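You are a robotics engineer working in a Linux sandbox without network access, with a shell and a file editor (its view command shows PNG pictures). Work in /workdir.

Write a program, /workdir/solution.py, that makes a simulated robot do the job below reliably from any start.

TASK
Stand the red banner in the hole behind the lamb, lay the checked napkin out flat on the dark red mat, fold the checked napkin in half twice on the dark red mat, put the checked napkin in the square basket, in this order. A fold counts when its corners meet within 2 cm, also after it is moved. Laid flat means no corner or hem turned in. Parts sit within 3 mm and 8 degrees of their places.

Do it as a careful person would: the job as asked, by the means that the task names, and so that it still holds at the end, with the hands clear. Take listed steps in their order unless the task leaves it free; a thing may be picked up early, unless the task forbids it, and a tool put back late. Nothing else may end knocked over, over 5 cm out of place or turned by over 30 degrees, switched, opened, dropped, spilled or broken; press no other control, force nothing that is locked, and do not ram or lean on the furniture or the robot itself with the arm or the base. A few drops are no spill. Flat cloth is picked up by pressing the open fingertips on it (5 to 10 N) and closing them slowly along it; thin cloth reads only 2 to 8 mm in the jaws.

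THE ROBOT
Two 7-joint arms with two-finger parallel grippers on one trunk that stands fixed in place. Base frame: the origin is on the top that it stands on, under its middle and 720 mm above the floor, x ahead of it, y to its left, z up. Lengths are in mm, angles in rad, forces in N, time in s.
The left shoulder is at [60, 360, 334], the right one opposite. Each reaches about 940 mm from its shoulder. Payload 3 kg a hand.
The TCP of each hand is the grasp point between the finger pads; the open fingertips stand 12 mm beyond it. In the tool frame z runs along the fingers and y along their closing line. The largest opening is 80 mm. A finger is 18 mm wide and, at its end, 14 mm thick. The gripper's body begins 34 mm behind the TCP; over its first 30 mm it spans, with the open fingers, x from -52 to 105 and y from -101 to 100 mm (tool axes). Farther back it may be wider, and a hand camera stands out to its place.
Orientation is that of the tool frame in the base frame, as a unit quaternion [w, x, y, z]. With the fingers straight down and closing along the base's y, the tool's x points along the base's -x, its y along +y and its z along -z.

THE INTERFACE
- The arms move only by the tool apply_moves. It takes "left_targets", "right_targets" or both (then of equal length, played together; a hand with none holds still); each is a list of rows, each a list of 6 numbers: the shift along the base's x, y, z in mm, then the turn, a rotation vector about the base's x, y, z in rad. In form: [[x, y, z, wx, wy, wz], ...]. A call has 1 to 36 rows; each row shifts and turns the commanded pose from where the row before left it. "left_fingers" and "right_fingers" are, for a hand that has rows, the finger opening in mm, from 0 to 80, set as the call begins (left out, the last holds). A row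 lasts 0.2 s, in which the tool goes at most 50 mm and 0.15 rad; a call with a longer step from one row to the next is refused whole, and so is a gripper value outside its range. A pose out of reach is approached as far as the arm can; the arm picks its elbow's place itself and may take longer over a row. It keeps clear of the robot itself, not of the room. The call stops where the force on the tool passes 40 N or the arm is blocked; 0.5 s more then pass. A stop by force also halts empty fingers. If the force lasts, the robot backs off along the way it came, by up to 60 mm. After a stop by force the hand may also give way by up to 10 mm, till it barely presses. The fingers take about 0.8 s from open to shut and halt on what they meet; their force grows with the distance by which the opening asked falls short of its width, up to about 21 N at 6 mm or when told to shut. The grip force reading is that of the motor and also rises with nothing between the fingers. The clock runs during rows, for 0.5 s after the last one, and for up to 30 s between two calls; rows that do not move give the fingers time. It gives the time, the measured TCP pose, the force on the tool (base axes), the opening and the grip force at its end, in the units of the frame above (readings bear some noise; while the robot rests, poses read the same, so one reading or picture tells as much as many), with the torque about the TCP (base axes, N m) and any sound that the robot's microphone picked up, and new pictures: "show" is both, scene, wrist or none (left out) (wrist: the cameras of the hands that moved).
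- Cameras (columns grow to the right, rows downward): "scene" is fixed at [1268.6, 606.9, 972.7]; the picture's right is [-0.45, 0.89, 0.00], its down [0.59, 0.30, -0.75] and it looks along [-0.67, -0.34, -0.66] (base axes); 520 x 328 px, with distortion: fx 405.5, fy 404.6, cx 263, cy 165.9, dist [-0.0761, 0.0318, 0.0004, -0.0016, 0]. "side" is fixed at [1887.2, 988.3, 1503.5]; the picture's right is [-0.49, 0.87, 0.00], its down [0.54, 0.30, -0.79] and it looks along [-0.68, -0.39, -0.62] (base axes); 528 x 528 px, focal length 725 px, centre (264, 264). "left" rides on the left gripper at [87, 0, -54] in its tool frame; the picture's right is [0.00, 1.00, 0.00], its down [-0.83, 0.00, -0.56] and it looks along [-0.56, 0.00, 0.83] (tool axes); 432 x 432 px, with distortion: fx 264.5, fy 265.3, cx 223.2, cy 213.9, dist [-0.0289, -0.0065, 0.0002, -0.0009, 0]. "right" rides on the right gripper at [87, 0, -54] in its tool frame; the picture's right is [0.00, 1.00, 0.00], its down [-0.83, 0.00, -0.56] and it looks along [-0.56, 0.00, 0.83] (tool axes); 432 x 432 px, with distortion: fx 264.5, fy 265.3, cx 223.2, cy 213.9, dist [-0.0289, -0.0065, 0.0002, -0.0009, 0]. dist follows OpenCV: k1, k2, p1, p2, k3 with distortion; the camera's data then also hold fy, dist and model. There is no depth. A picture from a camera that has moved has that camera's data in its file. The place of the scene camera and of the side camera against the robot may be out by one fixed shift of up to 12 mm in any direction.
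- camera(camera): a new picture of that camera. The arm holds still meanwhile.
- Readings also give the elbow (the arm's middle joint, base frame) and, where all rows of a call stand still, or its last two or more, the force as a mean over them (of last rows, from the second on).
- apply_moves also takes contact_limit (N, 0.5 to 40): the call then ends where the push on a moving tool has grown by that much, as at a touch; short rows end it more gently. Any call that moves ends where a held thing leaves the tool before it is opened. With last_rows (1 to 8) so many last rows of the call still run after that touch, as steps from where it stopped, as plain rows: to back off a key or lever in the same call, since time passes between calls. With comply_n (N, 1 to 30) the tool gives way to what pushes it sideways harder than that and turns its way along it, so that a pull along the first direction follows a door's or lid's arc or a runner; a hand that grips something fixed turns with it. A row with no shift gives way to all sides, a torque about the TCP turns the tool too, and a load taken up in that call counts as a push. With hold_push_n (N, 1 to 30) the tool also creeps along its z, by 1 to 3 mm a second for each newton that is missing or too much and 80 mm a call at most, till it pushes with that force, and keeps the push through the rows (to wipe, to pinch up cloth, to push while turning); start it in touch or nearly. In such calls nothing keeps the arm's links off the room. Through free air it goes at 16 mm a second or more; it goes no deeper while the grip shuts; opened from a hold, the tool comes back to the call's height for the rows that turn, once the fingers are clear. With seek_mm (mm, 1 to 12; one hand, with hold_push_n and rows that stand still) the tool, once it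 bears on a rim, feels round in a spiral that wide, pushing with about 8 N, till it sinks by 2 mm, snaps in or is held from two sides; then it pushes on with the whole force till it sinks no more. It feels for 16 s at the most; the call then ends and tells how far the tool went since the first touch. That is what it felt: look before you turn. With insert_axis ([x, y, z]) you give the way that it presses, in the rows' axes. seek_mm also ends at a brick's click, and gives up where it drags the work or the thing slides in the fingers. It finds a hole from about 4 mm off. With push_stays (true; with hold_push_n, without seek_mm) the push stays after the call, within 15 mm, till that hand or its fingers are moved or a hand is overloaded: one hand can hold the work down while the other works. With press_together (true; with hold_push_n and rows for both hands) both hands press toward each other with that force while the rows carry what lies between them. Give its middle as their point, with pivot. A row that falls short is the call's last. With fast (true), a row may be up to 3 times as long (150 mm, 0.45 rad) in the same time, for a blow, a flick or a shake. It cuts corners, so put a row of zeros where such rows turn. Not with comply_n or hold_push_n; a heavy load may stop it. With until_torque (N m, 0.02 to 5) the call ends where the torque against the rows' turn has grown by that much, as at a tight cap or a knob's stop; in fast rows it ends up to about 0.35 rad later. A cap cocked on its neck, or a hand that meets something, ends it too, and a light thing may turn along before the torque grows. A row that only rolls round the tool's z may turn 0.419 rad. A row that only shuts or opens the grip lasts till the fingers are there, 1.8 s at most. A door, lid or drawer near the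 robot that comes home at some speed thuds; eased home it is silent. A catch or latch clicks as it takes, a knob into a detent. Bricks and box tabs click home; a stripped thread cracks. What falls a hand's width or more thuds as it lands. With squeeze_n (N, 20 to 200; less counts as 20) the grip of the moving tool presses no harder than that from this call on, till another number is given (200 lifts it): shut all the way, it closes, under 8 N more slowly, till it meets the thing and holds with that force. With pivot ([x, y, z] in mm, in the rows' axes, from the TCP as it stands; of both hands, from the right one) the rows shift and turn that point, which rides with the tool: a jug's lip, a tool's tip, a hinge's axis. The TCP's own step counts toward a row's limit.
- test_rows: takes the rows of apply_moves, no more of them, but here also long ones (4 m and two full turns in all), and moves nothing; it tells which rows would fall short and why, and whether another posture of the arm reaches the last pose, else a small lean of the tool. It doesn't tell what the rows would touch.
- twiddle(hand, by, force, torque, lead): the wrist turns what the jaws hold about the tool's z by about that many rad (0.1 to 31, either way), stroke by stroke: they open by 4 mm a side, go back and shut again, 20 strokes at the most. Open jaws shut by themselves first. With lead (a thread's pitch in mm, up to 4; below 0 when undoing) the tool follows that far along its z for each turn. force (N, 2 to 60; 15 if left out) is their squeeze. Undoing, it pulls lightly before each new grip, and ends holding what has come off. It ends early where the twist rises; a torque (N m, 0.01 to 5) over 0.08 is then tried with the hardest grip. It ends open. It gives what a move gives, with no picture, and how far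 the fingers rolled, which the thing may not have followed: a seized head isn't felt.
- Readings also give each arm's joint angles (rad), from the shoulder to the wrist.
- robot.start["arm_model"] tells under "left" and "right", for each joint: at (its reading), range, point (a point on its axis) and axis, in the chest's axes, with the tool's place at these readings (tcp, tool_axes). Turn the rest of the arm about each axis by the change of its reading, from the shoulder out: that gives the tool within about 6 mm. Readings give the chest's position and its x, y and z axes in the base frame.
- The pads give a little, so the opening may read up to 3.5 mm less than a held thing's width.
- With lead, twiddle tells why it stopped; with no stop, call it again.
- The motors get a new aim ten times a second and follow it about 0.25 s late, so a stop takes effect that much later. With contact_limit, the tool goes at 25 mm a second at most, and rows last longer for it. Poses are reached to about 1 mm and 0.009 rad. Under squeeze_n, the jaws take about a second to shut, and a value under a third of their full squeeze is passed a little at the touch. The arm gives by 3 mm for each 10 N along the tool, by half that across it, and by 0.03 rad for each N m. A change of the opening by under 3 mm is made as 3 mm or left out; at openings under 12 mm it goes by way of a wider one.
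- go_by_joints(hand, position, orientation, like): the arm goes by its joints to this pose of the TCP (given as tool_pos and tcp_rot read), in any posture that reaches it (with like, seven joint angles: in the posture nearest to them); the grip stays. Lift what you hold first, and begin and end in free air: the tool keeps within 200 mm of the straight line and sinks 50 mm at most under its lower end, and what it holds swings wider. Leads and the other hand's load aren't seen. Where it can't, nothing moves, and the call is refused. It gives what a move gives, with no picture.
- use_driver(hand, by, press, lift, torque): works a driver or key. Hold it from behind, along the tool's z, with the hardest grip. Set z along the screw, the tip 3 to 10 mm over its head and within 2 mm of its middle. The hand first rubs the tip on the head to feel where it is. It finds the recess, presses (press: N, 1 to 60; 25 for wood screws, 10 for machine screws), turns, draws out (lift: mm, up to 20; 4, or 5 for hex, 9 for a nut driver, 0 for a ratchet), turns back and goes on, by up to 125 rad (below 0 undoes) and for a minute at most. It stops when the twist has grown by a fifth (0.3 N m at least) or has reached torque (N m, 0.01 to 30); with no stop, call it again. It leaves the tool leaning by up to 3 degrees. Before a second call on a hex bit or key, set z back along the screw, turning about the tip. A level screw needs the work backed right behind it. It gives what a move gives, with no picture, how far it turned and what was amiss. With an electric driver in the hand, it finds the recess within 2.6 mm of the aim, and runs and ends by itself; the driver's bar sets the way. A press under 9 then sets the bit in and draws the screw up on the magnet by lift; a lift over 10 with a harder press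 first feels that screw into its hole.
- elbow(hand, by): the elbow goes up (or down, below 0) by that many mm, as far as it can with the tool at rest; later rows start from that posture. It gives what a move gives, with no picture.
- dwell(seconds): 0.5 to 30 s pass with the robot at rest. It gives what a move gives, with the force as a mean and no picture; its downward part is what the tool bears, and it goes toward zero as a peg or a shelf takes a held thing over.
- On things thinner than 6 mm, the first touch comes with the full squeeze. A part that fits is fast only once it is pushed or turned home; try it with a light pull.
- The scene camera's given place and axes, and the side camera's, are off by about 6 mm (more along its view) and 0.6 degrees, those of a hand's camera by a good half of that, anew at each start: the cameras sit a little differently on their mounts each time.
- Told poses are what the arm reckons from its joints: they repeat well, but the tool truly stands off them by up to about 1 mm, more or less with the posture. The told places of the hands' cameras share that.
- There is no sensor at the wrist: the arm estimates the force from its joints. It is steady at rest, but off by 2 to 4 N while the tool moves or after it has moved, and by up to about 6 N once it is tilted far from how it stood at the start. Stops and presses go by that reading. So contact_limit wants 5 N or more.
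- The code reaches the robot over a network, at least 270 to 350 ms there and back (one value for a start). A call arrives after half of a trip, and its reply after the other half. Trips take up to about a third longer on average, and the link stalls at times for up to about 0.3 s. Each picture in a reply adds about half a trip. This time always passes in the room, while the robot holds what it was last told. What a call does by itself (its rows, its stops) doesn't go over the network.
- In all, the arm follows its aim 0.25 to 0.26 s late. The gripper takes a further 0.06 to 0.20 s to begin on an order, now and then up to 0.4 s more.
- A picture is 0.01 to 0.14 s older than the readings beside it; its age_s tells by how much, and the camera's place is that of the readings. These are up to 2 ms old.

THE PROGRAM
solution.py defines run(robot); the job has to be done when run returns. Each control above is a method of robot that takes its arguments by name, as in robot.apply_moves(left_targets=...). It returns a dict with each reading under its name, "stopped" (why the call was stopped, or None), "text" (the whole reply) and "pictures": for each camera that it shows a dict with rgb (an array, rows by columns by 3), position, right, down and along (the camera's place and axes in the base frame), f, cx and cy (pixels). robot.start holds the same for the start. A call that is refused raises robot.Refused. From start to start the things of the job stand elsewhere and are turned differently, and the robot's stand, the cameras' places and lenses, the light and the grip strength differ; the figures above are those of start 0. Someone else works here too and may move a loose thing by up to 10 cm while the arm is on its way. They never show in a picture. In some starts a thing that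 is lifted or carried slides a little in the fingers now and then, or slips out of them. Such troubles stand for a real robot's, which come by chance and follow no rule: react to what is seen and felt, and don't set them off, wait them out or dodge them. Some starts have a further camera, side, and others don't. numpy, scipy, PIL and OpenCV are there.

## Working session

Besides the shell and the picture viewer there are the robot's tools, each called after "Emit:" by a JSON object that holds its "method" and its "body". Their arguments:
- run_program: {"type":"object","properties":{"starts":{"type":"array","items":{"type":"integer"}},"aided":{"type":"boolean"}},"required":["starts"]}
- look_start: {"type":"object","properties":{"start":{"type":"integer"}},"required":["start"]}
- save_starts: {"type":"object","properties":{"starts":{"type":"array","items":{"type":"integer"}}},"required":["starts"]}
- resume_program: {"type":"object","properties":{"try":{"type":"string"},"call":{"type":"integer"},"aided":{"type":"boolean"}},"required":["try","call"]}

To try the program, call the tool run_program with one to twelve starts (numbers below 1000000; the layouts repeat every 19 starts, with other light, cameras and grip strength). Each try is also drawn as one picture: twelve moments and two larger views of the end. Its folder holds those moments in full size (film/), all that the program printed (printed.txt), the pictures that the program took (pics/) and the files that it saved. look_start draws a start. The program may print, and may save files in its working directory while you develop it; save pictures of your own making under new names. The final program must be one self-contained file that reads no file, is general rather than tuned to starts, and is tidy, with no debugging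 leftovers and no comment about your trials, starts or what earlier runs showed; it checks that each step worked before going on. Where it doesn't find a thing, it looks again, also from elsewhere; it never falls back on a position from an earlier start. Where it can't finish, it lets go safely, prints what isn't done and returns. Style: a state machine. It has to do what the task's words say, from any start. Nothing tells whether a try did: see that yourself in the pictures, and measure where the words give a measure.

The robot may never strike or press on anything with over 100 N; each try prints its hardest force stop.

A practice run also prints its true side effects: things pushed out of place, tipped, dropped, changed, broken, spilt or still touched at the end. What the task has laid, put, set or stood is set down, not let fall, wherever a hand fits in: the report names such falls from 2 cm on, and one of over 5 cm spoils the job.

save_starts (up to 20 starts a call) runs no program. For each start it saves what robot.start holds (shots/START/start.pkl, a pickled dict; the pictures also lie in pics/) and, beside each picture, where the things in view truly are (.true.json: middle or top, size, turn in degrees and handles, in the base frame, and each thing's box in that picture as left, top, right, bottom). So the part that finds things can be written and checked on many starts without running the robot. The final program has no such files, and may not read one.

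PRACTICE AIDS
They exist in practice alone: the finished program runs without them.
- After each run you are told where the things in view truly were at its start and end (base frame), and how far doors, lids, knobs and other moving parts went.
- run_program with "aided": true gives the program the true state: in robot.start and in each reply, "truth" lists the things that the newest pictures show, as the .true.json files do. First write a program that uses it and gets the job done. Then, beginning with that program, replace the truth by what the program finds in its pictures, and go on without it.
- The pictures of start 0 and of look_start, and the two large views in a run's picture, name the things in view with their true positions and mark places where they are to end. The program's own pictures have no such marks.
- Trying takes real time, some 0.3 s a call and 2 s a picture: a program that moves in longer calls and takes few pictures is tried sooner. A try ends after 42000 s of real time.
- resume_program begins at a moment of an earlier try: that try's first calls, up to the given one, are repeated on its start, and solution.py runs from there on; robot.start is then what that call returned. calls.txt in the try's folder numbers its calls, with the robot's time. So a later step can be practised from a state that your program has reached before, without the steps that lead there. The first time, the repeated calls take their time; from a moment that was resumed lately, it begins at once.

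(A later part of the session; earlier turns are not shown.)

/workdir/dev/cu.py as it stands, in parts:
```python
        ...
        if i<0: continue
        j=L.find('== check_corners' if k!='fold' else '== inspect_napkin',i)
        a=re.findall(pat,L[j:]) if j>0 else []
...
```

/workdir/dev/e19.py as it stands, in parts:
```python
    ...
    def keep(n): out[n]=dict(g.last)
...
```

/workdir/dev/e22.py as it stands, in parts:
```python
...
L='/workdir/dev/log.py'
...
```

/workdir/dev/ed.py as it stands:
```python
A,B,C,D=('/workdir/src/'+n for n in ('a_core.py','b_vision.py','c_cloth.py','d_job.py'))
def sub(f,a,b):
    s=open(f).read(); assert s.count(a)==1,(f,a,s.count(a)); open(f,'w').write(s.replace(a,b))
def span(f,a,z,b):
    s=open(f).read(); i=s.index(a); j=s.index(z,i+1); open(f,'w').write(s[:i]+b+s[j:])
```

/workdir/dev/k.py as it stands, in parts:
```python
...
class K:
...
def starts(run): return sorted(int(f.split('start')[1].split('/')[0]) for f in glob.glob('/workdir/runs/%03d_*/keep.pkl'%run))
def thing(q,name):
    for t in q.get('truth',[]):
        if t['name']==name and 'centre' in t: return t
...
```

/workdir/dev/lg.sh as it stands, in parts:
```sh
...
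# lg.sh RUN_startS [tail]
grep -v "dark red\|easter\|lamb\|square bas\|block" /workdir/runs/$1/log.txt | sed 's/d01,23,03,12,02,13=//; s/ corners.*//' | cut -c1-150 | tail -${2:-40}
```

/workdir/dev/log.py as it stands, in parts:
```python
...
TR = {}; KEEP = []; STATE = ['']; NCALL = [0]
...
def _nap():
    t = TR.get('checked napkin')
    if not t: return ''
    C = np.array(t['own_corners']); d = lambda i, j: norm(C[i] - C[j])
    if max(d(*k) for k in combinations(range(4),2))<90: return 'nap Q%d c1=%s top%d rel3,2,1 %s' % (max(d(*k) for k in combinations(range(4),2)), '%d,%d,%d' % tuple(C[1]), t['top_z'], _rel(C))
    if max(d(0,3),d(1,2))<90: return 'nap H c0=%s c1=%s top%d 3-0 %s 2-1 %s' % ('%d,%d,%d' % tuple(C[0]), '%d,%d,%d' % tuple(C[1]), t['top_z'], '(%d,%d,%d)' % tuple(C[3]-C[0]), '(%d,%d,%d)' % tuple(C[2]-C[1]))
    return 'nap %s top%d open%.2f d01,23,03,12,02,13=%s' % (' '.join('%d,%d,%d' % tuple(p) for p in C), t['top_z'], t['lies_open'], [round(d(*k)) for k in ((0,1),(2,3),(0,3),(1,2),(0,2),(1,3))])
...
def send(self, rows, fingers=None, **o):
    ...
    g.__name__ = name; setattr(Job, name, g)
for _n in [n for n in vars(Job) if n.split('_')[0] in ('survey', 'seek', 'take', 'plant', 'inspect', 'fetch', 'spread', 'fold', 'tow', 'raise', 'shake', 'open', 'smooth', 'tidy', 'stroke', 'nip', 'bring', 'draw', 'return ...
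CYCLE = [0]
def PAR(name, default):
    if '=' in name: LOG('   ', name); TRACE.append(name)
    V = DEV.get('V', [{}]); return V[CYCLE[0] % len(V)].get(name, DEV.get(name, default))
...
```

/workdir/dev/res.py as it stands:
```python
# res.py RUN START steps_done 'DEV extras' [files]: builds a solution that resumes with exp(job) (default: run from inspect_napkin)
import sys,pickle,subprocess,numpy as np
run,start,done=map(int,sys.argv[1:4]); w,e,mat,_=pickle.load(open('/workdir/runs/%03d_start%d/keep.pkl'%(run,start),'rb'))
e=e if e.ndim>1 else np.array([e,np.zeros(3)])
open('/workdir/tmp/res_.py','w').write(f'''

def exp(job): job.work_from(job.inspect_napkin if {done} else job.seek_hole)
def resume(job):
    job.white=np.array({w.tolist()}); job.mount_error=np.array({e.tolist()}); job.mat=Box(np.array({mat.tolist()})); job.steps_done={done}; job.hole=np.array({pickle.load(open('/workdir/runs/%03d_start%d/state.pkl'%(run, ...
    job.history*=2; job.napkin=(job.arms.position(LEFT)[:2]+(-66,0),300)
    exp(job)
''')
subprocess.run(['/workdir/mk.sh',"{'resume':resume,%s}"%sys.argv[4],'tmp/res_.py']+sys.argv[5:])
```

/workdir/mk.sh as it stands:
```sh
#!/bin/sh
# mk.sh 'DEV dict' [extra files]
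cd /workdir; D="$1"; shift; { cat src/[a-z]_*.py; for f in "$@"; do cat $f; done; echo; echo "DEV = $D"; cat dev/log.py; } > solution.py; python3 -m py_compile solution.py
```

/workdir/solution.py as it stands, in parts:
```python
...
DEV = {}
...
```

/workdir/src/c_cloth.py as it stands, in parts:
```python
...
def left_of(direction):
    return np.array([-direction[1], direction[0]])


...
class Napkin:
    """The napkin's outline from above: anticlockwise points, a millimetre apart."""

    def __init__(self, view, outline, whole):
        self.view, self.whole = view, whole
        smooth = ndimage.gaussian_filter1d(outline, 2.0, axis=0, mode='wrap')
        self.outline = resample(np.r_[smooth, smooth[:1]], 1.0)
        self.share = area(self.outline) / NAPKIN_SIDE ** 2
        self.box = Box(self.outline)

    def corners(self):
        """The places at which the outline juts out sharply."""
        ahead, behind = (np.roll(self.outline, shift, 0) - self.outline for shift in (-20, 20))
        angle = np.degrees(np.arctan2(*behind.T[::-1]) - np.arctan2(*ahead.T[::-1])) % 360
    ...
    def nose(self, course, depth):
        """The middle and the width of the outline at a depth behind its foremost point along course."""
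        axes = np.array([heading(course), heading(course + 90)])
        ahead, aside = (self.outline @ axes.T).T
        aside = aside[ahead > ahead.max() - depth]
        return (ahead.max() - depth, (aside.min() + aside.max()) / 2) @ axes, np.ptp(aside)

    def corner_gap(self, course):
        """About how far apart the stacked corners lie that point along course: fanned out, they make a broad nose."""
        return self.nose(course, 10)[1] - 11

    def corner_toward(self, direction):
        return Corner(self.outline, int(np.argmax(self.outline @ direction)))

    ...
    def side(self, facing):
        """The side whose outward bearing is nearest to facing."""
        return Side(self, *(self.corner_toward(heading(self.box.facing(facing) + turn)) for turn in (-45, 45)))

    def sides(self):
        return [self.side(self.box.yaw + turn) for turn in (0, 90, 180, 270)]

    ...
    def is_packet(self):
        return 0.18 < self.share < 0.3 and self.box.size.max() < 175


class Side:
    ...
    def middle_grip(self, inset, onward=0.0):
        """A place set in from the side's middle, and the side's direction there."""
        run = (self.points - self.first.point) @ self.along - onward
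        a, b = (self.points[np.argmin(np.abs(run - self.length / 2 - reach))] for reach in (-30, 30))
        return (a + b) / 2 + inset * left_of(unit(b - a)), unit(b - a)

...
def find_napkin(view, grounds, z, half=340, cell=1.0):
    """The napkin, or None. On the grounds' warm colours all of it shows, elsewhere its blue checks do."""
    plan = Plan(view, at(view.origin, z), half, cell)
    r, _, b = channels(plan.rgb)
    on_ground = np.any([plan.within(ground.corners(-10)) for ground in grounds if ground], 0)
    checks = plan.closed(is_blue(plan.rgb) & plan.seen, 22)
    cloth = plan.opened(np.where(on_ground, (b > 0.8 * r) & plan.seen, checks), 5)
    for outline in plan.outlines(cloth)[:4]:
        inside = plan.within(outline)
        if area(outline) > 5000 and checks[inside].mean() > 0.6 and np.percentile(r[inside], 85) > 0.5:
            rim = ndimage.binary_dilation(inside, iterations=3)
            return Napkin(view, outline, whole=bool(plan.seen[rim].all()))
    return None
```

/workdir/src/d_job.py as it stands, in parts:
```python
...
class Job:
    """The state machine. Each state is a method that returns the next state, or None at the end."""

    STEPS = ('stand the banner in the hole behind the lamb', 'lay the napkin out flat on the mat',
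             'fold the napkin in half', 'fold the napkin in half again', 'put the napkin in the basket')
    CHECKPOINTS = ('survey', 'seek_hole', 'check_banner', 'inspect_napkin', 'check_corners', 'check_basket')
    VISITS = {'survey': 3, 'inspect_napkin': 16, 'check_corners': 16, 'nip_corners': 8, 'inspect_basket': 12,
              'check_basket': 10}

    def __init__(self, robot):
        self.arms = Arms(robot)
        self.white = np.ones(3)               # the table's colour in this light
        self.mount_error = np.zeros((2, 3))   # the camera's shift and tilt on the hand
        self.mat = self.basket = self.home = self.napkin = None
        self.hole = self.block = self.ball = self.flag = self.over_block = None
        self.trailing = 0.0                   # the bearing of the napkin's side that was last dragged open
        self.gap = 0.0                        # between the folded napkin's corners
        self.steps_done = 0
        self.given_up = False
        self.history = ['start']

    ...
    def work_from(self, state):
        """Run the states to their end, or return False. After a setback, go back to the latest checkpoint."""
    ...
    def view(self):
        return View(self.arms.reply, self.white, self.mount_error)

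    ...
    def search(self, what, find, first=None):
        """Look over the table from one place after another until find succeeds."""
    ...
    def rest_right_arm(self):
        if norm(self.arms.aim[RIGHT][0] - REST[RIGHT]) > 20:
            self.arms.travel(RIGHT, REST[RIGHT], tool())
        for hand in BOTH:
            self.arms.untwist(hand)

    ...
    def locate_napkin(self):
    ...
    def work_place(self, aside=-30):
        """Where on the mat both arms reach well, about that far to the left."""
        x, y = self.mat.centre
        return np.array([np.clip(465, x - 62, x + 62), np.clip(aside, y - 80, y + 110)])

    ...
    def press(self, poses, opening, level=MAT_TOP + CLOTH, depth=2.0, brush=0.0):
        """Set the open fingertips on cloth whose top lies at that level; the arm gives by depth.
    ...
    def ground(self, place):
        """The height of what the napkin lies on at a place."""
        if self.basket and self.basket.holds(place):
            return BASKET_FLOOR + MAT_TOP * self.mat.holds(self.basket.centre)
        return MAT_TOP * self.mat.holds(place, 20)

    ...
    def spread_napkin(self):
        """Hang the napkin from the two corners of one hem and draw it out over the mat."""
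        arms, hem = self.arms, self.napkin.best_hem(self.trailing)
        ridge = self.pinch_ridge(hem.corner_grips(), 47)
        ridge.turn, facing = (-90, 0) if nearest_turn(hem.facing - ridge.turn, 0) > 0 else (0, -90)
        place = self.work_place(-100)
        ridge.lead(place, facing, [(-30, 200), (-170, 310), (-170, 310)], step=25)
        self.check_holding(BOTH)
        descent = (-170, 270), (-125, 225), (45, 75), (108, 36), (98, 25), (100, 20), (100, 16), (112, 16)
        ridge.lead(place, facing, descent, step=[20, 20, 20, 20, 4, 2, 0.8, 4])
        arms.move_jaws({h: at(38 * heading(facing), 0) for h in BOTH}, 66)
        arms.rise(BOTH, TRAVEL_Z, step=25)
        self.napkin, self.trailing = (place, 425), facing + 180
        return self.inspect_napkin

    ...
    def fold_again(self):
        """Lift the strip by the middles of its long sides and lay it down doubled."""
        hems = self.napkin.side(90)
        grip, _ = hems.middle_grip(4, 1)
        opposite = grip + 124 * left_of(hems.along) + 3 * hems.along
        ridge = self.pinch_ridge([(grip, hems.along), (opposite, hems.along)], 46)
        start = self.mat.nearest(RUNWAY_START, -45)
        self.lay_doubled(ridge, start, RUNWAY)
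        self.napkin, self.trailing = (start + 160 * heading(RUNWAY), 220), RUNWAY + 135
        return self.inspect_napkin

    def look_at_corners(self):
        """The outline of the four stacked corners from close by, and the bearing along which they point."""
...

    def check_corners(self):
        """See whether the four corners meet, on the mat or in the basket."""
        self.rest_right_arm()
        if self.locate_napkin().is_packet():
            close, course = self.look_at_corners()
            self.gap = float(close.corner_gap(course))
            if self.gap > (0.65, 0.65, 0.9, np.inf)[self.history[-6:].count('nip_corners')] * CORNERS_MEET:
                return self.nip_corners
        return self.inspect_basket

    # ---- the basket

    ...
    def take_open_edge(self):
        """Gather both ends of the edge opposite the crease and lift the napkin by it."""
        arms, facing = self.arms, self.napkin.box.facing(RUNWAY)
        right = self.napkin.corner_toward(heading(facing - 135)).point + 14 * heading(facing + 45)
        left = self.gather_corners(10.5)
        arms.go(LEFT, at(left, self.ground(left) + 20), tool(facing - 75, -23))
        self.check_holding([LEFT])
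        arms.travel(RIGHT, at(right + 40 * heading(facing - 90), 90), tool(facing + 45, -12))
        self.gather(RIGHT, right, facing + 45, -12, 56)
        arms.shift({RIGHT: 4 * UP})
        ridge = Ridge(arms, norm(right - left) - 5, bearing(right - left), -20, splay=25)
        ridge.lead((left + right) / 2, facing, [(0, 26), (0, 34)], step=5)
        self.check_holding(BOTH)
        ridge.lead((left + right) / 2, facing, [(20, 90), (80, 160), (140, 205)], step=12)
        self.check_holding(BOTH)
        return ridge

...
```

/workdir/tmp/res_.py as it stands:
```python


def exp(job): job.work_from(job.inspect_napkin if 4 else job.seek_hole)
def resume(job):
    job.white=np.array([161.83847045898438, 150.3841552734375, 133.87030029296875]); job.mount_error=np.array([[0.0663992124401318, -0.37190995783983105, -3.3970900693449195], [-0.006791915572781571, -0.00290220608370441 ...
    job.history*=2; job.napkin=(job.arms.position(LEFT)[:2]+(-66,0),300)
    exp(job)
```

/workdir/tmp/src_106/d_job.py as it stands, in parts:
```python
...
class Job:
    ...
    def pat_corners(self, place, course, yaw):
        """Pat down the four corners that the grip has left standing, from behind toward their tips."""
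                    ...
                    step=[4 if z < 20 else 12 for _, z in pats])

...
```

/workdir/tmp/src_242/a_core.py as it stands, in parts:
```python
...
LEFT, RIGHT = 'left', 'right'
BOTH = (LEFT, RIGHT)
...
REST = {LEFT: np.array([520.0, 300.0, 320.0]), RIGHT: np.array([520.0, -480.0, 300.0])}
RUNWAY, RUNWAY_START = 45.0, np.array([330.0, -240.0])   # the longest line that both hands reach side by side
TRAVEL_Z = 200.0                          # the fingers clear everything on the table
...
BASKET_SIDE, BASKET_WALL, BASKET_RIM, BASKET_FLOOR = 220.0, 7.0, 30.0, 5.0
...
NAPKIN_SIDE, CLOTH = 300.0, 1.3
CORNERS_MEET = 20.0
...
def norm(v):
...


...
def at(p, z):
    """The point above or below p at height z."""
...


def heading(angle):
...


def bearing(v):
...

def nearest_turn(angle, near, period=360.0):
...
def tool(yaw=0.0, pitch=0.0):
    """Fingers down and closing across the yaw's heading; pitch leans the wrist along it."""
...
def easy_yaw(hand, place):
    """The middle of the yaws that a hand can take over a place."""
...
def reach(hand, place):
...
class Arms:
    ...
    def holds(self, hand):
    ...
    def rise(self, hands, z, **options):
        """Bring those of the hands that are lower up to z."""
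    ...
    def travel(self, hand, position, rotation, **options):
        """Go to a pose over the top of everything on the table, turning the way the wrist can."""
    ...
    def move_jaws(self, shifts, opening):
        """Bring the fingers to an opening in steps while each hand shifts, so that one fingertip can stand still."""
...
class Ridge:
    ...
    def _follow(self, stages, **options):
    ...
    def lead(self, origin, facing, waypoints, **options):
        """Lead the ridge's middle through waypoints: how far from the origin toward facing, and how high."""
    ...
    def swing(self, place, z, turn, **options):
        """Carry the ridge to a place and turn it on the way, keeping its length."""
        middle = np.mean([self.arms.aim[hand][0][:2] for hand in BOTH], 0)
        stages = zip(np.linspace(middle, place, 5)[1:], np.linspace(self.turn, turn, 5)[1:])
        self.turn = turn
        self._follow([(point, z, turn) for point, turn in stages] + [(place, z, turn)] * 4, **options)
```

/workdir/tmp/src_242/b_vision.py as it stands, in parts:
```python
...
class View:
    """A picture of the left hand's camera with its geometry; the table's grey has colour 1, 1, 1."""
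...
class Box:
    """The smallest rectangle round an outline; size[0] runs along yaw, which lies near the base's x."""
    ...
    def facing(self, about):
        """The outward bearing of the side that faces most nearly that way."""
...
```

View /workdir/tmp/m.png

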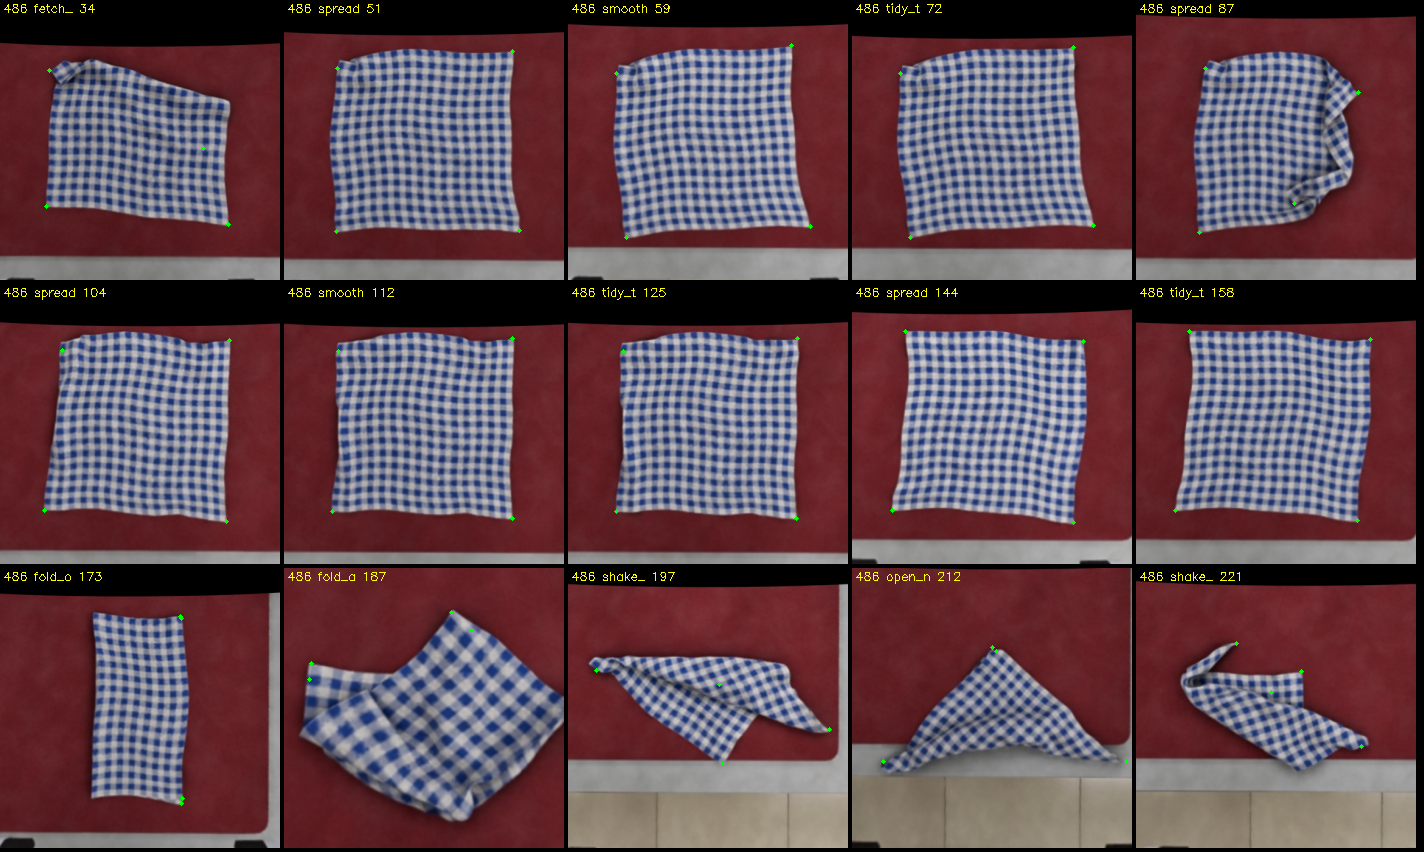

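```bash
cd /workdir/dev; sed -n '/== spread_napkin after call 72/,/== inspect/p' ../runs/245_start486/log.txt | grep '#' | sed 's/^ *//' | cut -c1-330 | sed -n '5,8p'; cat > mw.py <<'EOF'
from k import *
import re
R=[]
for run in map(int,sys.argv[1:]):
  for s in starts(run):
    k=K(run,s); L=open('/workdir/runs/%03d_start%d/log.txt'%(run,s)).read()
    for m in re.finditer(r'== fold_again after call (\d+)',L):
        n=int(m[1]); q=[q for c,st,q in k.keep if c<=n][-1]; N=find_napkin(View(q,k.white,k.err),[k.mat],5.3)
        a,b=(N.side(f).middle_grip(0)[0] for f in (90,-90)); w=abs((a-b)@left_of(N.side(90).along))
        o=re.findall(r'l \[[^\]]*\] F\[[^\]]*\] w([\d.]+)',L[m.end():]); o=[float(x) for x in o if float(x)<10][0]
        o1=[float(x) for x in re.findall(r'l \[[^\]]*\] F\[[^\]]*\] w([\d.]+)',L[:m.end()]) if float(x)<10][-1]
        Q=re.search(r'nap (\S+)',L[m.end():]); R.append((round(w,1),round(o-o1,1),Q and Q[1],'%d:%d'%(run,s)))
R.sort(); print(len(R),np.percentile([r[0] for r in R],(0,10,50,90)),np.percentile([r[1] for r in R],(0,10,50,90)))
print(R[-12:]); print([r for r in R if r[1]<0.35]); print([r for r in R if not r[2] or r[2][0]!='Q' or int(r[2][1:])>38])
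EOF
python3 mw.py 170 173 174 177 179 182 208 218 222 223 233 242 245 | sed 's/np.float64//g'
```

```text
#77 t242 l [358.5, -8.6, 18.2] F[1, 1, 3] w2.3 j0.1 | r [623.1, 23.7, 17.8] F[-2, 1, 2] w1.9 j0.1 
#78 t244 l [358.4, -8.4, 35.1] F[1, 1, 1] w2.3 j0.1 | r [622.3, 23.0, 34.5] F[1, 0, 0] w1.9 j0.1 
#79 t246 l [379.8, 3.6, 81.2] F[1, 1, 0] w2.3 j0.3 | r [560.2, -63.0, 89.7] F[-2, 2, 0] w1.9 j0.1  left hand out of reach, approached as far as the arm can: row 5 (row 5: the arm would meet the other arm; short by 10.0 mm and 0.087 rad)
#80 t253 l [380.4, 3.7, 24.4] F[1, 1, 2] w2.3 j0.2 | r [560.7, -62.2, 32.8] F[1, 0, 0] w1.9 j0.1 
147 [148.8 149.4 150.  150.7] [-0.4  0.2  0.7  1.9]
[((150.8), 0.3, 'Q28', '208:408'), ((150.8), 0.5, 'Q20', '182:397'), ((150.8), 0.7, 'Q17', '177:349'), ((150.8), 1.1, 'Q19', '179:370'), ((150.8), 2.0, 'Q16', '173:303'), ((150.9), 0.6, 'Q26', '170:286'), ((150.9), 0.6, 'Q27', '222:432'), ((151.1), 0.2, 'Q20', '233:452'), ((151.1), 0.5, 'Q17', '245:482'), ((151.2), 1.4, 'Q18', '173:299'), ((152.8), -0.4, 'H', '182:393'), ((152.9), 0.0, 'H', '245:486')]
[((149.1), 0.3, 'Q22', '218:419'), ((149.3), 0.3, 'Q22', '245:487'), ((149.3), 0.3, 'Q24', '233:453'), ((149.4), 0.2, 'Q28', '223:433'), ((149.5), 0.0, 'Q30', '223:435'), ((149.5), 0.2, 'Q30', '242:484'), ((149.5), 0.3, 'Q24', '222:436'), ((149.6), 0.2, 'Q26', '222:433'), ((149.7), 0.0, 'Q24', '208:401'), ((149.7), 0.3, 'Q27', '208:407'), ((149.7), 0.3, 'Q27', '242:481'), ((149.8), 0.2, 'Q28', '223:430'), ((149.8), 0.3, 'Q23', '242:466'), ((149.9), 0.2, 'Q25', '177:333'), ((150.0), 0.0, 'Q19', '218:421'), ((150.0), 0.2, 'Q20', '173:297'), ((150.1), 0.2, 'Q20', '208:406'), ((150.1), 0.2, 'Q29', '208:400'), ((150.2), 0.2, 'Q29', '218:417'), ((150.2), 0.3, 'Q21', '242:474'), ((150.3), 0.0, 'Q27', '179:373'),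 ((150.3), 0.3, 'Q25', '208:410'), ((150.6), 0.0, 'Q24', '223:428'), ((150.6), 0.2, 'Q30', '182:392'), ((150.7), 0.0, 'Q23', '170:284'), ((150.7), 0.0, 'Q28', '179:369'), ((150.7), 0.3, 'Q26', '177:346'), ((150.8), 0.3, 'Q28', '208:408'), ((151.1), 0.2, 'Q20', '233:452'), ((152.8), -0.4, 'H', '182:393'), ((152.9), 0.0, 'H', '245:486')]
[((152.8), -0.4, 'H', '182:393'), ((152.9), 0.0, 'H', '245:486')]
```

```bash
cd /workdir && cat > dev/e57.py <<'EOF'
from ed import *
sub(D,'''        """Lift the strip by the middles of its long sides and lay it down doubled."""
        hems = self.napkin.side(90)
        grip, _ = hems.middle_grip(4, 1)
''','''        """Lift the strip by the middles of its long sides and lay it down doubled.

        By as much as the strip is too wide, one of its layers is too narrow; the grip has to take that one too.
        """
        hems, crease = self.napkin.side(90), self.napkin.side(-90)
        excess = (crease.middle_grip(0)[0] - hems.middle_grip(0)[0]) @ left_of(hems.along) - NAPKIN_SIDE / 2
        grip, _ = hems.middle_grip(4 + 2.5 * np.clip(excess, 0, 6), 1)
''')
sub(A,'''        middle = np.mean([self.arms.aim[hand][0][:2] for hand in BOTH], 0)
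        stages = zip(np.linspace(middle, place, 5)[1:], np.linspace(self.turn, turn, 5)[1:])
        self.turn = turn
        self._follow([(point, z, turn) for point, turn in stages] + [(place, z, turn)] * 4, **options)''',
'''        middle = np.mean([self.arms.aim[hand][0] for hand in BOTH], 0)
        stages = zip(np.linspace(middle, at(place, z), 5)[1:], np.linspace(self.turn, turn, 5)[1:])
        self.turn = turn
        self._follow([(point[:2], point[2], turn) for point, turn in stages] + [(place, z, turn)] * 4, **options)''')
sub(D,'''        ridge.turn, facing = (-90, 0) if nearest_turn(hem.facing - ridge.turn, 0) > 0 else (0, -90)
        place = self.work_place(-100)
        ridge.lead(place, facing, [(-30, 200), (-170, 310), (-170, 310)], step=25)
''','''        turn, facing = (-90, 0) if nearest_turn(hem.facing - ridge.turn, 0) > 0 else (0, -90)
        place = self.work_place(-100)
        ridge.swing(place - 30 * heading(facing), 200, turn, step=25)
        ridge.lead(place, facing, [(-170, 310), (-170, 310)], step=25)
''')
EOF
cd dev && PYTHONPATH=. python3 e57.py; cd ..; cat > dev/x84.py <<'EOF'

def tell(job, tag):
    job.rest_right_arm(); n = job.locate_napkin()
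    print(tag, _nap().split(' d01')[0], [(round(s.length), round(s.bend), round(s.first.angle), round(s.first.blunt)) for s in n.sides()])
def flat2(self, corner, wide):
    arms, outward = self.arms, at(-corner.inward, 0)
    hand = min(BOTH, key=lambda hand: abs(reach(hand, corner.ideal) - 600))
    if hand == RIGHT: arms.travel(LEFT, REST[LEFT], tool())
    place = corner.ideal + PAR('in', 27) * corner.inward
    yaw = nearest_turn(bearing(outward) + 90, easy_yaw(hand, place), 180)
    if PAR('mode', 0) == 0:
        self.press({hand: (place, tool(yaw))}, 40, depth=1.2, brush=-45 * corner.inward)
        arms.move_jaws({hand: -18.5 * outward}, 3)
    else:
        self.press({hand: (place, tool(yaw))}, 3, depth=1.2, brush=-45 * corner.inward)
    arms.move_jaws({hand: (wide - 3) / 2 * outward}, wide)
    arms.rise([hand], TRAVEL_Z, step=25)
def exp(job):
    job.napkin = (job.work_place(-100), 425); tell(job, 'start')
    for wide in DEV['wides']:
        flat2(job, max((s.first for s in job.napkin.sides()), key=lambda c: c.angle), wide); tell(job, wide)
EOF
python3 dev/res.py 245 486 1 "'wides':(48,70)" dev/x84.py
```

```text
(no output)
```

Emit:
{"method": "resume_program", "body": {"try": "245_start486", "call": 51, "aided": true}}

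```text
start 486: the program ran to its end; ended at 218 s after 26 calls; force stops 0; side effects: none; picture: runs/246_start486/film.png
truly, at the start (base frame, mm): plaster lamb middle [214.0, 226.0, 40.0], turned 154.0 degrees; easter banner middle [355.0, 222.0, 73.0], turned -94.0 degrees; checked napkin middle [599.0, 322.0, 11.0], its own corners [[504.0, 440.0, 1.0], [507.0, 224.0, 1.0], [690.0, 192.0, 1.0], [683.0, 427.0, 1.0]], 48% lying open; dark red mat top [414.0, -150.0, 4.0], turned -90.0 degrees; square basket top [361.0, 413.0, 5.0], turned -90.0 degrees; square basket middle [361.0, 413.0, 15.0], turned -90.0 degrees; dark red mat middle [414.0, -150.0, 2.0], turned -90.0 degrees; white egg middle [546.0, 742.0, 71.0], turned 0.0 degrees; dye bowl middle [290.0, 750.0, 80.0], turned 0.0 degrees; white egg middle [494.0, 794.0, 71.0], turned 0.0 degrees; banner block middle [357.0, 249.0, 12.0], turned -94.0 degrees; boiled egg tray middle [520.0, 820.0, 50.0], turned 90.0 degrees; white egg middle [546.0, 846.0, 71.0], turned 0.0 degrees
truly, at the end (base frame, mm): plaster lamb middle [214.0, 226.0, 40.0], turned 154.0 degrees; easter banner middle [275.0, 189.0, 71.0], turned -40.0 degrees; checked napkin middle [451.0, -133.0, 5.0], its own corners [[604.0, 22.0, 5.0], [311.0, 20.0, 5.0], [331.0, -273.0, 5.0], [594.0, -279.0, 5.0]], 99% lying open; dark red mat top [414.0, -150.0, 4.0], turned -90.0 degrees; square basket top [361.0, 413.0, 5.0], turned -90.0 degrees; small t-shirt middle [369.0, -584.0, 52.0], its own corners (two of the hem, then the upper outer ends) [[479.0, -559.0, 55.0], [476.0, -634.0, 49.0], [397.0, -651.0, 51.0], [400.0, -521.0, 52.0]], the middle of its top edge [480.0, -582.0, 51.0], 29% lying open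; folded t-shirt middle [376.0, -582.0, 31.0], turned -89.0 degrees; folded t-shirt middle [387.0, -589.0, 10.0], turned -91.0 degrees; dark red mat middle [414.0, -150.0, 2.0], turned -90.0 degrees
start nap 626,54,5 331,42,5 359,-246,5 628,-247,5 top17 open0.97 [(301, 8, 88, 3), (296, 10, 82, 4), (288, 16, 84, 3), (276, 12, 117, 1)]
48 nap 623,47,5 329,39,5 354,-255,5 620,-252,5 top18 open0.98 [(300, 8, 89, 4), (295, 10, 80, 4), (294, 12, 84, 3), (279, 8, 98, 0)]
70 nap 604,22,5 311,20,5 331,-273,5 594,-279,5 top18 open0.99 [(301, 7, 88, 3), (295, 10, 81, 5), (295, 13, 83, 3), (277, 7, 100, 0)]
t=218 real 98
```

```bash
cd /workdir/dev; cat > th.py <<'EOF'
from k import *
R=[]
for run in map(int,sys.argv[1:]):
  for s in starts(run):
    k=K(run,s)
    for (n,st,q),(n2,st2,q2) in zip(k.keep,k.keep[1:]):
        if not(st==st2=='check_corners' and 'left' in q['pictures'] and 'left' in q2['pictures']): continue
        v,w=View(q,k.white,k.err),View(q2,k.white,k.err)
        if not(v.origin[2]>250 and w.origin[2]<160): continue
        C=np.array(thing(q2,'checked napkin')['own_corners']); t=thing(q2,'square basket') or thing(q,'square basket')
        b=t and Box(np.array(t['centre'][:2]) + BASKET_SIDE / np.sqrt(2) * heading(t['yaw'] + np.arange(45, 360, 90)).T)
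        inb=bool(b and b.holds(C[0,:2])); g=9 if inb else 4
        far=find_napkin(v,[k.mat,b],5.3); course=far.box.facing(RUNWAY)+135; h=heading(course)
        z=g+2*CLOTH
        close=find_napkin(w,[k.mat,b],z,120,0.5); far2=find_napkin(v,[k.mat,b],z,170,0.5)
        a,c=(far2.outline@h).max(),(close.outline@h).max()
        sa=(a-v.origin[:2]@h)/(v.origin[2]-z); sc=(c-w.origin[:2]@h)/(w.origin[2]-z)
        H=(a-c)/(sa-sc)+z-g-1
        R.append((int(inb),round(max(norm(a-b) for a in C for b in C)),int(C[:,2].max()-g-1),int(np.ptp(C[:,2])),round(H),round(close.corner_gap(course)),'%d:%d'%(run,s)))
pickle.dump(R,open('../tmp/th.pkl','wb'))
print(len(R)); X=np.array([r[:6] for r in R])
for inb in (0,1):
    x=X[X[:,0]==inb]; print(inb,len(x),'err',np.percentile(x[:,4]-x[:,2],(5,25,50,75,95)))
print('Q,zmax,ptp,H,gap'); print([r[:] for r in R if r[3]>=13])
print([r[:6] for r in R if r[3]<13 and r[4]>=15])
EOF
python3 th.py 208 218 222 223 233 242 245 | sed 's/np.float64//g; s/, /,/g'
```

```text
235
0 114 err [-8. -5. -3. -1.  1.]
1 121 err [-8. -4. -1.  0.  3.]
Q,zmax,ptp,H,gap
[(0,15,16,14,12,10,'208:405'),(1,31,23,21,22,22,'208:405'),(0,14,13,13,13,10,'208:406'),(1,18,14,14,15,5,'208:406'),(1,17,15,15,10,3,'208:411'),(0,43,36,36,1,7,'218:414'),(0,16,13,13,11,8,'218:421'),(0,16,13,13,12,8,'218:421'),(0,15,14,14,8,5,'222:429'),(1,31,27,27,27,12,'222:432'),(0,23,23,23,17,8,'222:435'),(1,24,22,22,21,8,'222:435'),(0,17,15,15,10,7,'222:437'),(1,17,13,13,12,8,'222:437'),(0,13,14,13,12,9,'223:428'),(1,13,13,13,10,4,'223:428'),(0,24,22,22,8,16,'223:431'),(0,23,22,22,11,8,'223:431'),(1,24,20,20,18,13,'223:431'),(1,26,22,22,20,13,'223:431'),(0,20,18,17,13,14,'223:432'),(0,20,18,17,18,14,'223:432'),(1,23,16,16,19,6,'223:432'),(0,15,20,15,13,9,'223:435'),(1,37,23,19,23,31,'223:435'),(0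,14,13,13,14,10,'223:436'),(1,16,15,14,9,7,'233:448'),(1,28,23,23,17,6,'242:467'),(1,23,19,17,20,6,'242:471'),(1,17,13,13,2,7,'245:480'),(0,14,17,14,9,7,'245:485'),(1,22,21,21,19,5,'245:485')]
[(1,12,17,11,18,1),(1,14,11,11,15,2)]
```

```bash
cd /workdir && cat > dev/e58.py <<'EOF'
from ed import *
sub(C,'''    """The napkin's outline from above: anticlockwise points, a millimetre apart."""

    def __init__(self, view, outline, whole):
        self.view, self.whole = view, whole
''','''    """The napkin's outline from above, taken to lie at one level: anticlockwise points, a millimetre apart."""

    def __init__(self, view, level, outline, whole):
        self.view, self.level, self.whole = view, level, whole
''')
sub(C,'Napkin(view, outline, whole=','Napkin(view, z, outline, whole=')
sub(C,'''    def corner_toward(self, direction):
''','''    def tip_height(self, other, course):
        """The height of the foremost point along course: where the sight lines of two outlines cross."""
        lines = []
        for napkin in (self, other):
            eye, tip = napkin.view.origin, (napkin.outline @ heading(course)).max()
            slope = (tip - eye[:2] @ heading(course)) / (eye[2] - napkin.level)
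            lines.append((tip + slope * napkin.level, slope))
        return np.divide(*np.subtract(*lines))

    def corner_toward(self, direction):
''')
sub(D,'''    def check_corners(self):
''','''    def pat_corners(self):
        """Bend the tips that stand up down onto the others with the shut fingers."""
        close, course = self.look_at_corners()
        place = close.nose(course, 14)[0] + 9 * heading(course)
        self.press({LEFT: (place, tool(course + 180, 5))}, 0, self.ground(place) + 3 * CLOTH, 0)
        self.arms.rise([LEFT], 70, step=15)
        return self.check_corners

    def check_corners(self):
''')
sub(D,'''        if self.locate_napkin().is_packet():
            close, course = self.look_at_corners()
            self.gap = float(close.corner_gap(course))
            if self.gap > (0.65, 0.65, 0.9, np.inf)[self.history[-6:].count('nip_corners')] * CORNERS_MEET:
                return self.nip_corners
''','''        if self.locate_napkin().is_packet():
            close, course = self.look_at_corners()
            raised = close.tip_height(self.napkin, course) - close.level
            self.gap = float(max(close.corner_gap(course), raised))
            repeats = self.history[-9:-1].count('check_corners')
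            if self.gap > (0.65, 0.8, 0.85, 0.9, np.inf)[repeats] * CORNERS_MEET:
                return self.pat_corners if raised > 0.65 * CORNERS_MEET else self.nip_corners
''')
sub(D,"""    VISITS = {'survey': 3, 'inspect_napkin': 16, 'check_corners': 16, 'nip_corners': 8, 'inspect_basket': 12,
              'check_basket': 10}
""","""    VISITS = {'survey': 3, 'inspect_napkin': 32, 'spread_napkin': 9, 'check_corners': 24, 'nip_corners': 16,
              'pat_corners': 10, 'inspect_basket': 14, 'bring_basket': 10, 'return_basket': 10, 'check_basket': 14}
""")
EOF
cd dev && PYTHONPATH=. python3 e58.py; sed -i 's/^        H=(a-c).*/        H=close.tip_height(far,course)-close.level/' th.py; sed -i 's/r\[4\]>=15/r[4]>=13/' th.py; python3 th.py 222 223 233 242 245 | sed 's/np.float64//g; s/, /,/g'
```

```text
180
0 87 err [-11.  -8.  -6.  -4.  -2.]
1 93 err [-10.  -7.  -5.  -3.   0.]
Q,zmax,ptp,H,gap
[(0,15,14,14,6,5,'222:429'),(1,31,27,27,25,12,'222:432'),(0,23,23,23,14,8,'222:435'),(1,24,22,22,18,8,'222:435'),(0,17,15,15,7,7,'222:437'),(1,17,13,13,9,8,'222:437'),(0,13,14,13,8,9,'223:428'),(1,13,13,13,7,4,'223:428'),(0,24,22,22,4,16,'223:431'),(0,23,22,22,8,8,'223:431'),(1,24,20,20,16,13,'223:431'),(1,26,22,22,18,13,'223:431'),(0,20,18,17,9,14,'223:432'),(0,20,18,17,17,14,'223:432'),(1,23,16,16,16,6,'223:432'),(0,15,20,15,10,9,'223:435'),(1,37,23,19,20,31,'223:435'),(0,14,13,13,10,10,'223:436'),(1,16,15,14,7,7,'233:448'),(1,28,23,23,14,6,'242:467'),(1,23,19,17,16,6,'242:471'),(1,17,13,13,-1,7,'245:480'),(0,14,17,14,6,7,'245:485'),(1,22,21,21,16,5,'245:485')]
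[(1,14,11,11,13,2),(1,14,18,11,13,9)]
```

```bash
cd /workdir && cat > dev/e59.py <<'EOF'
from ed import *
sub(D,'''            repeats = self.history[-9:-1].count('check_corners')
            if self.gap > (0.65, 0.8, 0.85, 0.9, np.inf)[repeats] * CORNERS_MEET:
                return self.pat_corners if raised > 0.65 * CORNERS_MEET else self.nip_corners
''','''            if self.gap > self.GAP_LIMITS[self.touch_ups]:
                self.touch_ups += 1
                return self.pat_corners if raised > self.GAP_LIMITS[0] else self.nip_corners
        self.touch_ups = 0
''')
sub(D,"""'check_basket': 14}
""","""'check_basket': 14}
    GAP_LIMITS = (13, 15, 17, 18, np.inf)     # for the corners, after so many touch-ups
""")
sub(D,"""        self.steps_done = 0
""","""        self.steps_done = self.touch_ups = 0
""")
EOF
cd dev && PYTHONPATH=. python3 e59.py; cd ..; sed -i "s/'stroke', 'nip',/'pat', 'nip',/" dev/log.py; cat > dev/x85.py <<'EOF'

def exp(job):
    job.arms.send({LEFT: [np.zeros(6)]}, show='both')
    t = TR['square basket']; job.basket = Box(np.array(t['centre'][:2]) + BASKET_SIDE / np.sqrt(2) * heading(t['yaw'] + np.arange(45, 360, 90)).T)
    job.napkin = (job.basket.centre, 220)
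    job.work_from(job.check_corners)
EOF
python3 dev/res.py 242 471 4 "'stop':{'inspect_basket':1}" dev/x85.py; for r in 222_start432 223_start432 222_start435; do grep -A30 '== take_open' runs/$r/log.txt | grep -m1 '== check_c'; done
```

```text
== check_corners after call 122
== check_corners after call 133
== check_corners after call 123
```

Emit:
{"method": "resume_program", "body": {"try": "242_start471", "call": 145, "aided": true}}

```text
start 471: the program ran to its end; ended at 483 s after 10 calls; force stops 0; side effects: napkin basket was pushed out of place; picture: runs/247_start471/film.png
truly, at the start (base frame, mm): plaster lamb middle [286.0, 211.0, 40.0], turned -159.0 degrees; easter banner middle [460.0, 209.0, 73.0], turned -105.0 degrees; checked napkin middle [599.0, 322.0, 11.0], its own corners [[504.0, 440.0, 1.0], [507.0, 224.0, 1.0], [690.0, 192.0, 1.0], [683.0, 427.0, 1.0]], 48% lying open; dark red mat top [432.0, -155.0, 4.0], turned -90.0 degrees; square basket top [361.0, 413.0, 5.0], turned -90.0 degrees; square basket middle [361.0, 413.0, 15.0], turned -90.0 degrees; banner block middle [467.0, 235.0, 12.0], turned -105.0 degrees; dark red mat middle [432.0, -155.0, 2.0], turned -90.0 degrees; white egg middle [546.0, 742.0, 71.0], turned 0.0 degrees; white egg middle [494.0, 794.0, 71.0], turned 0.0 degrees; dye bowl middle [290.0, 750.0, 80.0], turned 0.0 degrees
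truly, at the end (base frame, mm): plaster lamb middle [286.0, 211.0, 40.0], turned -159.0 degrees; easter banner middle [352.0, 215.0, 71.0], turned -26.0 degrees; checked napkin middle [591.0, 29.0, 18.0], its own corners [[505.0, 33.0, 13.0], [493.0, 34.0, 15.0], [492.0, 37.0, 10.0], [505.0, 22.0, 10.0]], 25% lying open; dark red mat top [432.0, -155.0, 4.0], turned -90.0 degrees; square basket top [605.0, 26.0, 9.0], turned -134.0 degrees; square basket middle [605.0, 26.0, 19.0], turned -134.0 degrees; banner block middle [466.0, 235.0, 12.0], turned -105.0 degrees; dark red mat middle [432.0, -155.0, 2.0], turned -90.0 degrees; small t-shirt middle [369.0, -584.0, 52.0], its own corners (two of the hem, then the upper outer ends) [[479.0, -559.0, 55.0], [476.0, -634.0, 49.0], [397.0, -651.0, 51.0], [400.0, -521.0, 52.0]], the middle of its top edge [480.0, -582.0, 51.0], 29% lying open; folded t-shirt middle [376.0, -582.0, 31.0], turned -89.0 degrees; folded t-shirt middle [387.0, -589.0, 10.0], turned -91.0 degrees
[0.25/23 g17] pat_ [0.25/20 g9] t=483 real 26
```

```bash
cd /workdir && sed -i 's/self.gather_corners(10.5)/self.gather_corners(10)/' src/d_job.py; cat > dev/x86.py <<'EOF'

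def exp(job):
    job.history = ['start', DEV['last']]; job.trailing = DEV['trail']; job.napkin = (job.work_place(-70), 425)
    job.work_from(job.inspect_napkin)
EOF
python3 dev/res.py 245 486 2 "'stop':{'inspect_basket':1},'last':'fold_once','trail':90" dev/x86.py
```

```text
(no output)
```

Emit:
{"method": "resume_program", "body": {"try": "245_start486", "call": 170, "aided": true}}

```text
start 486: the program ran to its end; ended at 628 s after 34 calls; force stops 0; side effects: none; picture: runs/248_start486/film.png
truly, at the start (base frame, mm): plaster lamb middle [214.0, 226.0, 40.0], turned 154.0 degrees; easter banner middle [355.0, 222.0, 73.0], turned -94.0 degrees; checked napkin middle [599.0, 322.0, 11.0], its own corners [[504.0, 440.0, 1.0], [507.0, 224.0, 1.0], [690.0, 192.0, 1.0], [683.0, 427.0, 1.0]], 48% lying open; dark red mat top [414.0, -150.0, 4.0], turned -90.0 degrees; square basket top [361.0, 413.0, 5.0], turned -90.0 degrees; square basket middle [361.0, 413.0, 15.0], turned -90.0 degrees; dark red mat middle [414.0, -150.0, 2.0], turned -90.0 degrees; white egg middle [546.0, 742.0, 71.0], turned 0.0 degrees; dye bowl middle [290.0, 750.0, 80.0], turned 0.0 degrees; white egg middle [494.0, 794.0, 71.0], turned 0.0 degrees; banner block middle [357.0, 249.0, 12.0], turned -94.0 degrees; boiled egg tray middle [520.0, 820.0, 50.0], turned 90.0 degrees; white egg middle [546.0, 846.0, 71.0], turned 0.0 degrees
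truly, at the end (base frame, mm): plaster lamb middle [214.0, 226.0, 40.0], turned 154.0 degrees; easter banner middle [275.0, 189.0, 71.0], turned -40.0 degrees; checked napkin middle [464.0, -127.0, 10.0], its own corners [[375.0, -142.0, 10.0], [378.0, -134.0, 5.0], [361.0, -141.0, 7.0], [372.0, -138.0, 5.0]], 28% lying open; dark red mat top [414.0, -150.0, 4.0], turned -90.0 degrees; square basket top [361.0, 413.0, 5.0], turned -90.0 degrees; dark red mat middle [414.0, -150.0, 2.0], turned -90.0 degrees; small t-shirt middle [369.0, -584.0, 52.0], its own corners (two of the hem, then the upper outer ends) [[479.0, -559.0, 55.0], [476.0, -634.0, 49.0], [397.0, -651.0, 51.0], [400.0, -521.0, 52.0]], the middle of its top edge [480.0, -582.0, 51.0], 29% lying open; folded t-shirt middle [376.0, -582.0, 31.0], turned -89.0 degrees; folded t-shirt middle [387.0, -589.0, 10.0], turned -91.0 degrees; banner block middle [357.0, 249.0, 12.0], turned -94.0 degrees
[0.52/4,10] fold [0.29/20(-1,10,3)(-1,20,-1)(13,9,-1)] nip_ [0.28/15 g22] nip_ [0.28/18 g7] t=628 real 189
```

```bash
cd /workdir && python3 dev/res.py 245 486 1 "'stop':{'inspect_basket':1},'last':'tidy_top_corner','trail':180" dev/x86.py
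```

```text
(no output)
```

Emit:
{"method": "resume_program", "body": {"try": "245_start486", "call": 70, "aided": true}}

```text
start 486: the program ran to its end; ended at 1184 s after 295 calls; force stops 0; side effects: none; picture: runs/249_start486/film.png
truly, at the start (base frame, mm): plaster lamb middle [214.0, 226.0, 40.0], turned 154.0 degrees; easter banner middle [355.0, 222.0, 73.0], turned -94.0 degrees; checked napkin middle [599.0, 322.0, 11.0], its own corners [[504.0, 440.0, 1.0], [507.0, 224.0, 1.0], [690.0, 192.0, 1.0], [683.0, 427.0, 1.0]], 48% lying open; dark red mat top [414.0, -150.0, 4.0], turned -90.0 degrees; square basket top [361.0, 413.0, 5.0], turned -90.0 degrees; square basket middle [361.0, 413.0, 15.0], turned -90.0 degrees; dark red mat middle [414.0, -150.0, 2.0], turned -90.0 degrees; white egg middle [546.0, 742.0, 71.0], turned 0.0 degrees; dye bowl middle [290.0, 750.0, 80.0], turned 0.0 degrees; white egg middle [494.0, 794.0, 71.0], turned 0.0 degrees; banner block middle [357.0, 249.0, 12.0], turned -94.0 degrees; boiled egg tray middle [520.0, 820.0, 50.0], turned 90.0 degrees; white egg middle [546.0, 846.0, 71.0], turned 0.0 degrees
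truly, at the end (base frame, mm): plaster lamb middle [214.0, 226.0, 40.0], turned 154.0 degrees; easter banner middle [275.0, 189.0, 71.0], turned -40.0 degrees; checked napkin middle [651.0, -59.0, 8.0], its own corners [[705.0, -276.0, 3.0], [527.0, -63.0, 15.0], [677.0, 142.0, 20.0], [531.0, -52.0, 10.0]], 44% lying open; dark red mat top [414.0, -150.0, 4.0], turned -90.0 degrees; square basket top [361.0, 413.0, 5.0], turned -90.0 degrees; small t-shirt middle [369.0, -584.0, 52.0], its own corners (two of the hem, then the upper outer ends) [[479.0, -559.0, 55.0], [476.0, -634.0, 49.0], [397.0, -651.0, 51.0], [400.0, -521.0, 52.0]], the middle of its top edge [480.0, -582.0, 51.0], 29% lying open; folded t-shirt middle [376.0, -582.0, 31.0], turned -89.0 degrees; folded t-shirt middle [387.0, -589.0, 10.0], turned -91.0 degrees; dark red mat middle [414.0, -150.0, 2.0], turned -90.0 degrees
inspect_napkin: the left hand fell short of its aim
inspect_napkin: the left hand fell short of its aim
inspect_napkin: the left hand fell short of its aim
inspect_napkin: the left hand fell short of its aim
Giving up: inspect_napkin does not succeed.
[0.98] spre [0.97] smoo [1.00] tidy [1.00] fold [0.52/5,8] fold Ur [0.33(-34,54,7)(12,152,-1)(12,127,-1)] shak [0.40] open [0.47] shak [0.51] fetc [0.49] spre [0.93] smoo [0.95] spre [0.99] tidy [0.97] tidy [0.98] fold [0.56/20,31] spre [0.47/24,30] spre Ul [0.51] spre [0.56] shak [0.52] open insp insp insp insp t=1184 real 1662
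```

```bash
cd /workdir/dev; python3 iv.py 249:486 200 1:22; python3 mw.py 249 | sed 's/np.float64//g' | sed -n 2p; grep -E '^==|nap |seen' ../runs/249_start486/log.txt | sed -n '1,24p' | sed 's/ after call//; s/^ *//; s/ d01.*//; s/ corners.*//' | tr '\n' ';' | sed 's/== inspect_napkin/\n/g' | cut -c1-250; sed -n '/== fold_again/,/== inspect/p' ../runs/249_start486/log.txt | grep '#' | cut -c1-120 | sed 's/ j[-0-9.]*//g; s/^ *//' | sed -n '4,7p'; grep -m2 'out of reach' ../runs/249_start486/log.txt | cut -c1-300
```

```text
[((152.1), 0.4, 'H', '249:486')]

 0;nap 636,58,5 343,25,5 386,-260,5 656,-243,5 top17 open0.98;seen share 0.943 box [301. 313.] sides [(303, 9, 93, 6), (294, 11, 72, 2), (285, 17, 90, 1), (277, 13, 117, 1)];== spread_napkin 2;
 18;nap 629,-249,5 624,51,8 360,78,8 331,-216,5 top18 open0.97;seen share 0.920 box [301. 314.] sides [(299, 9, 79, 7), (266, 8, 84, -6), (294, 9, 92, 1), (300, 8, 90, 4)];== smooth_napkin 20;
 26;nap 639,-251,5 659,48,8 365,73,9 338,-219,5 top11 open1.00;seen share 0.964 box [315. 302.] sides [(301, 13, 78, 6), (297, 6, 76, 1), (292, 10, 92, 0), (303, 8, 90, 4)];== tidy_top_corner 28;
 39;nap 636,-246,5 654,50,8 362,80,7 336,-216,5 top10 open1.00;seen share 0.951 box [312. 302.] sides [(298, 13, 78, 5), (295, 6, 77, 1), (297, 8, 78, -2), (302, 7, 90, 4)];== fold_once 41;
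 53;nap 625,10,5 618,8,9 320,8,8 322,5,5 top20 open0.52;seen share 0.493 box [313. 158.] sides [(152, 10, 79, -1), (306, 7, 74, 2), (152, 5, 86, -1), (305, 7, 80, 4)];== fold_again 55;
 67;nap H c0=459,-249,6 c1=378,-151,5 top36 3-0 (-62,14,7) 2-1 (-18,18,0);seen share 0.320 box [207. 198.] sides [(149, 29, 102, -24), (145, 7, 138, -3), (146, 2, 92, 4), (188, 47, 91, 3)];== shake_out_napkin 70;
#59 t407 l [473.0, 5.1, 20.3] F[1, 0, 5] w46.0 | r [470.4, -118.2, 20.0] F[-2, 0, 6] w46.0 
#60 t414 l [473.0, 4.9, 20.4] F[1, -1, 5] w2.3 | r [470.2, -117.6, 20.2] F[-1, 1, 6] w6.5 
#61 t415 l [472.9, 5.3, 33.6] F[3, -2, 0] w2.3 | r [469.8, -118.0, 34.4] F[-1, 2, 0] w1.9 
#62 t418 l [472.2, 5.1, 170.8] F[0, -3, 0] w2.3 | r [469.1, -118.5, 170.4] F[-1, 4, 1] w1.9 
  #279 t1155 l [635.6, -47.7, 368.0] F[0, 0, 0] w80.2 j0.3  left hand out of reach, approached as far as the arm can: row 3 (row 3: the arm is stretched; short by 13.0 mm and 0.0 rad)
  #283 t1162 l [634.2, -48.1, 366.7] F[1, -1, 1] w79.8 j0.2  left hand out of reach, approached as far as the arm can: row 3 (row 3: the arm is stretched; short by 14.0 mm and 0.0 rad)
```

View /workdir/tmp/m.png

```text
The path /workdir/tmp/m.png does not exist. Please provide a valid path.
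```

```bash
cd /workdir/dev; python3 iv.py 249:486 200 1:22
```

```text
(no output)
```

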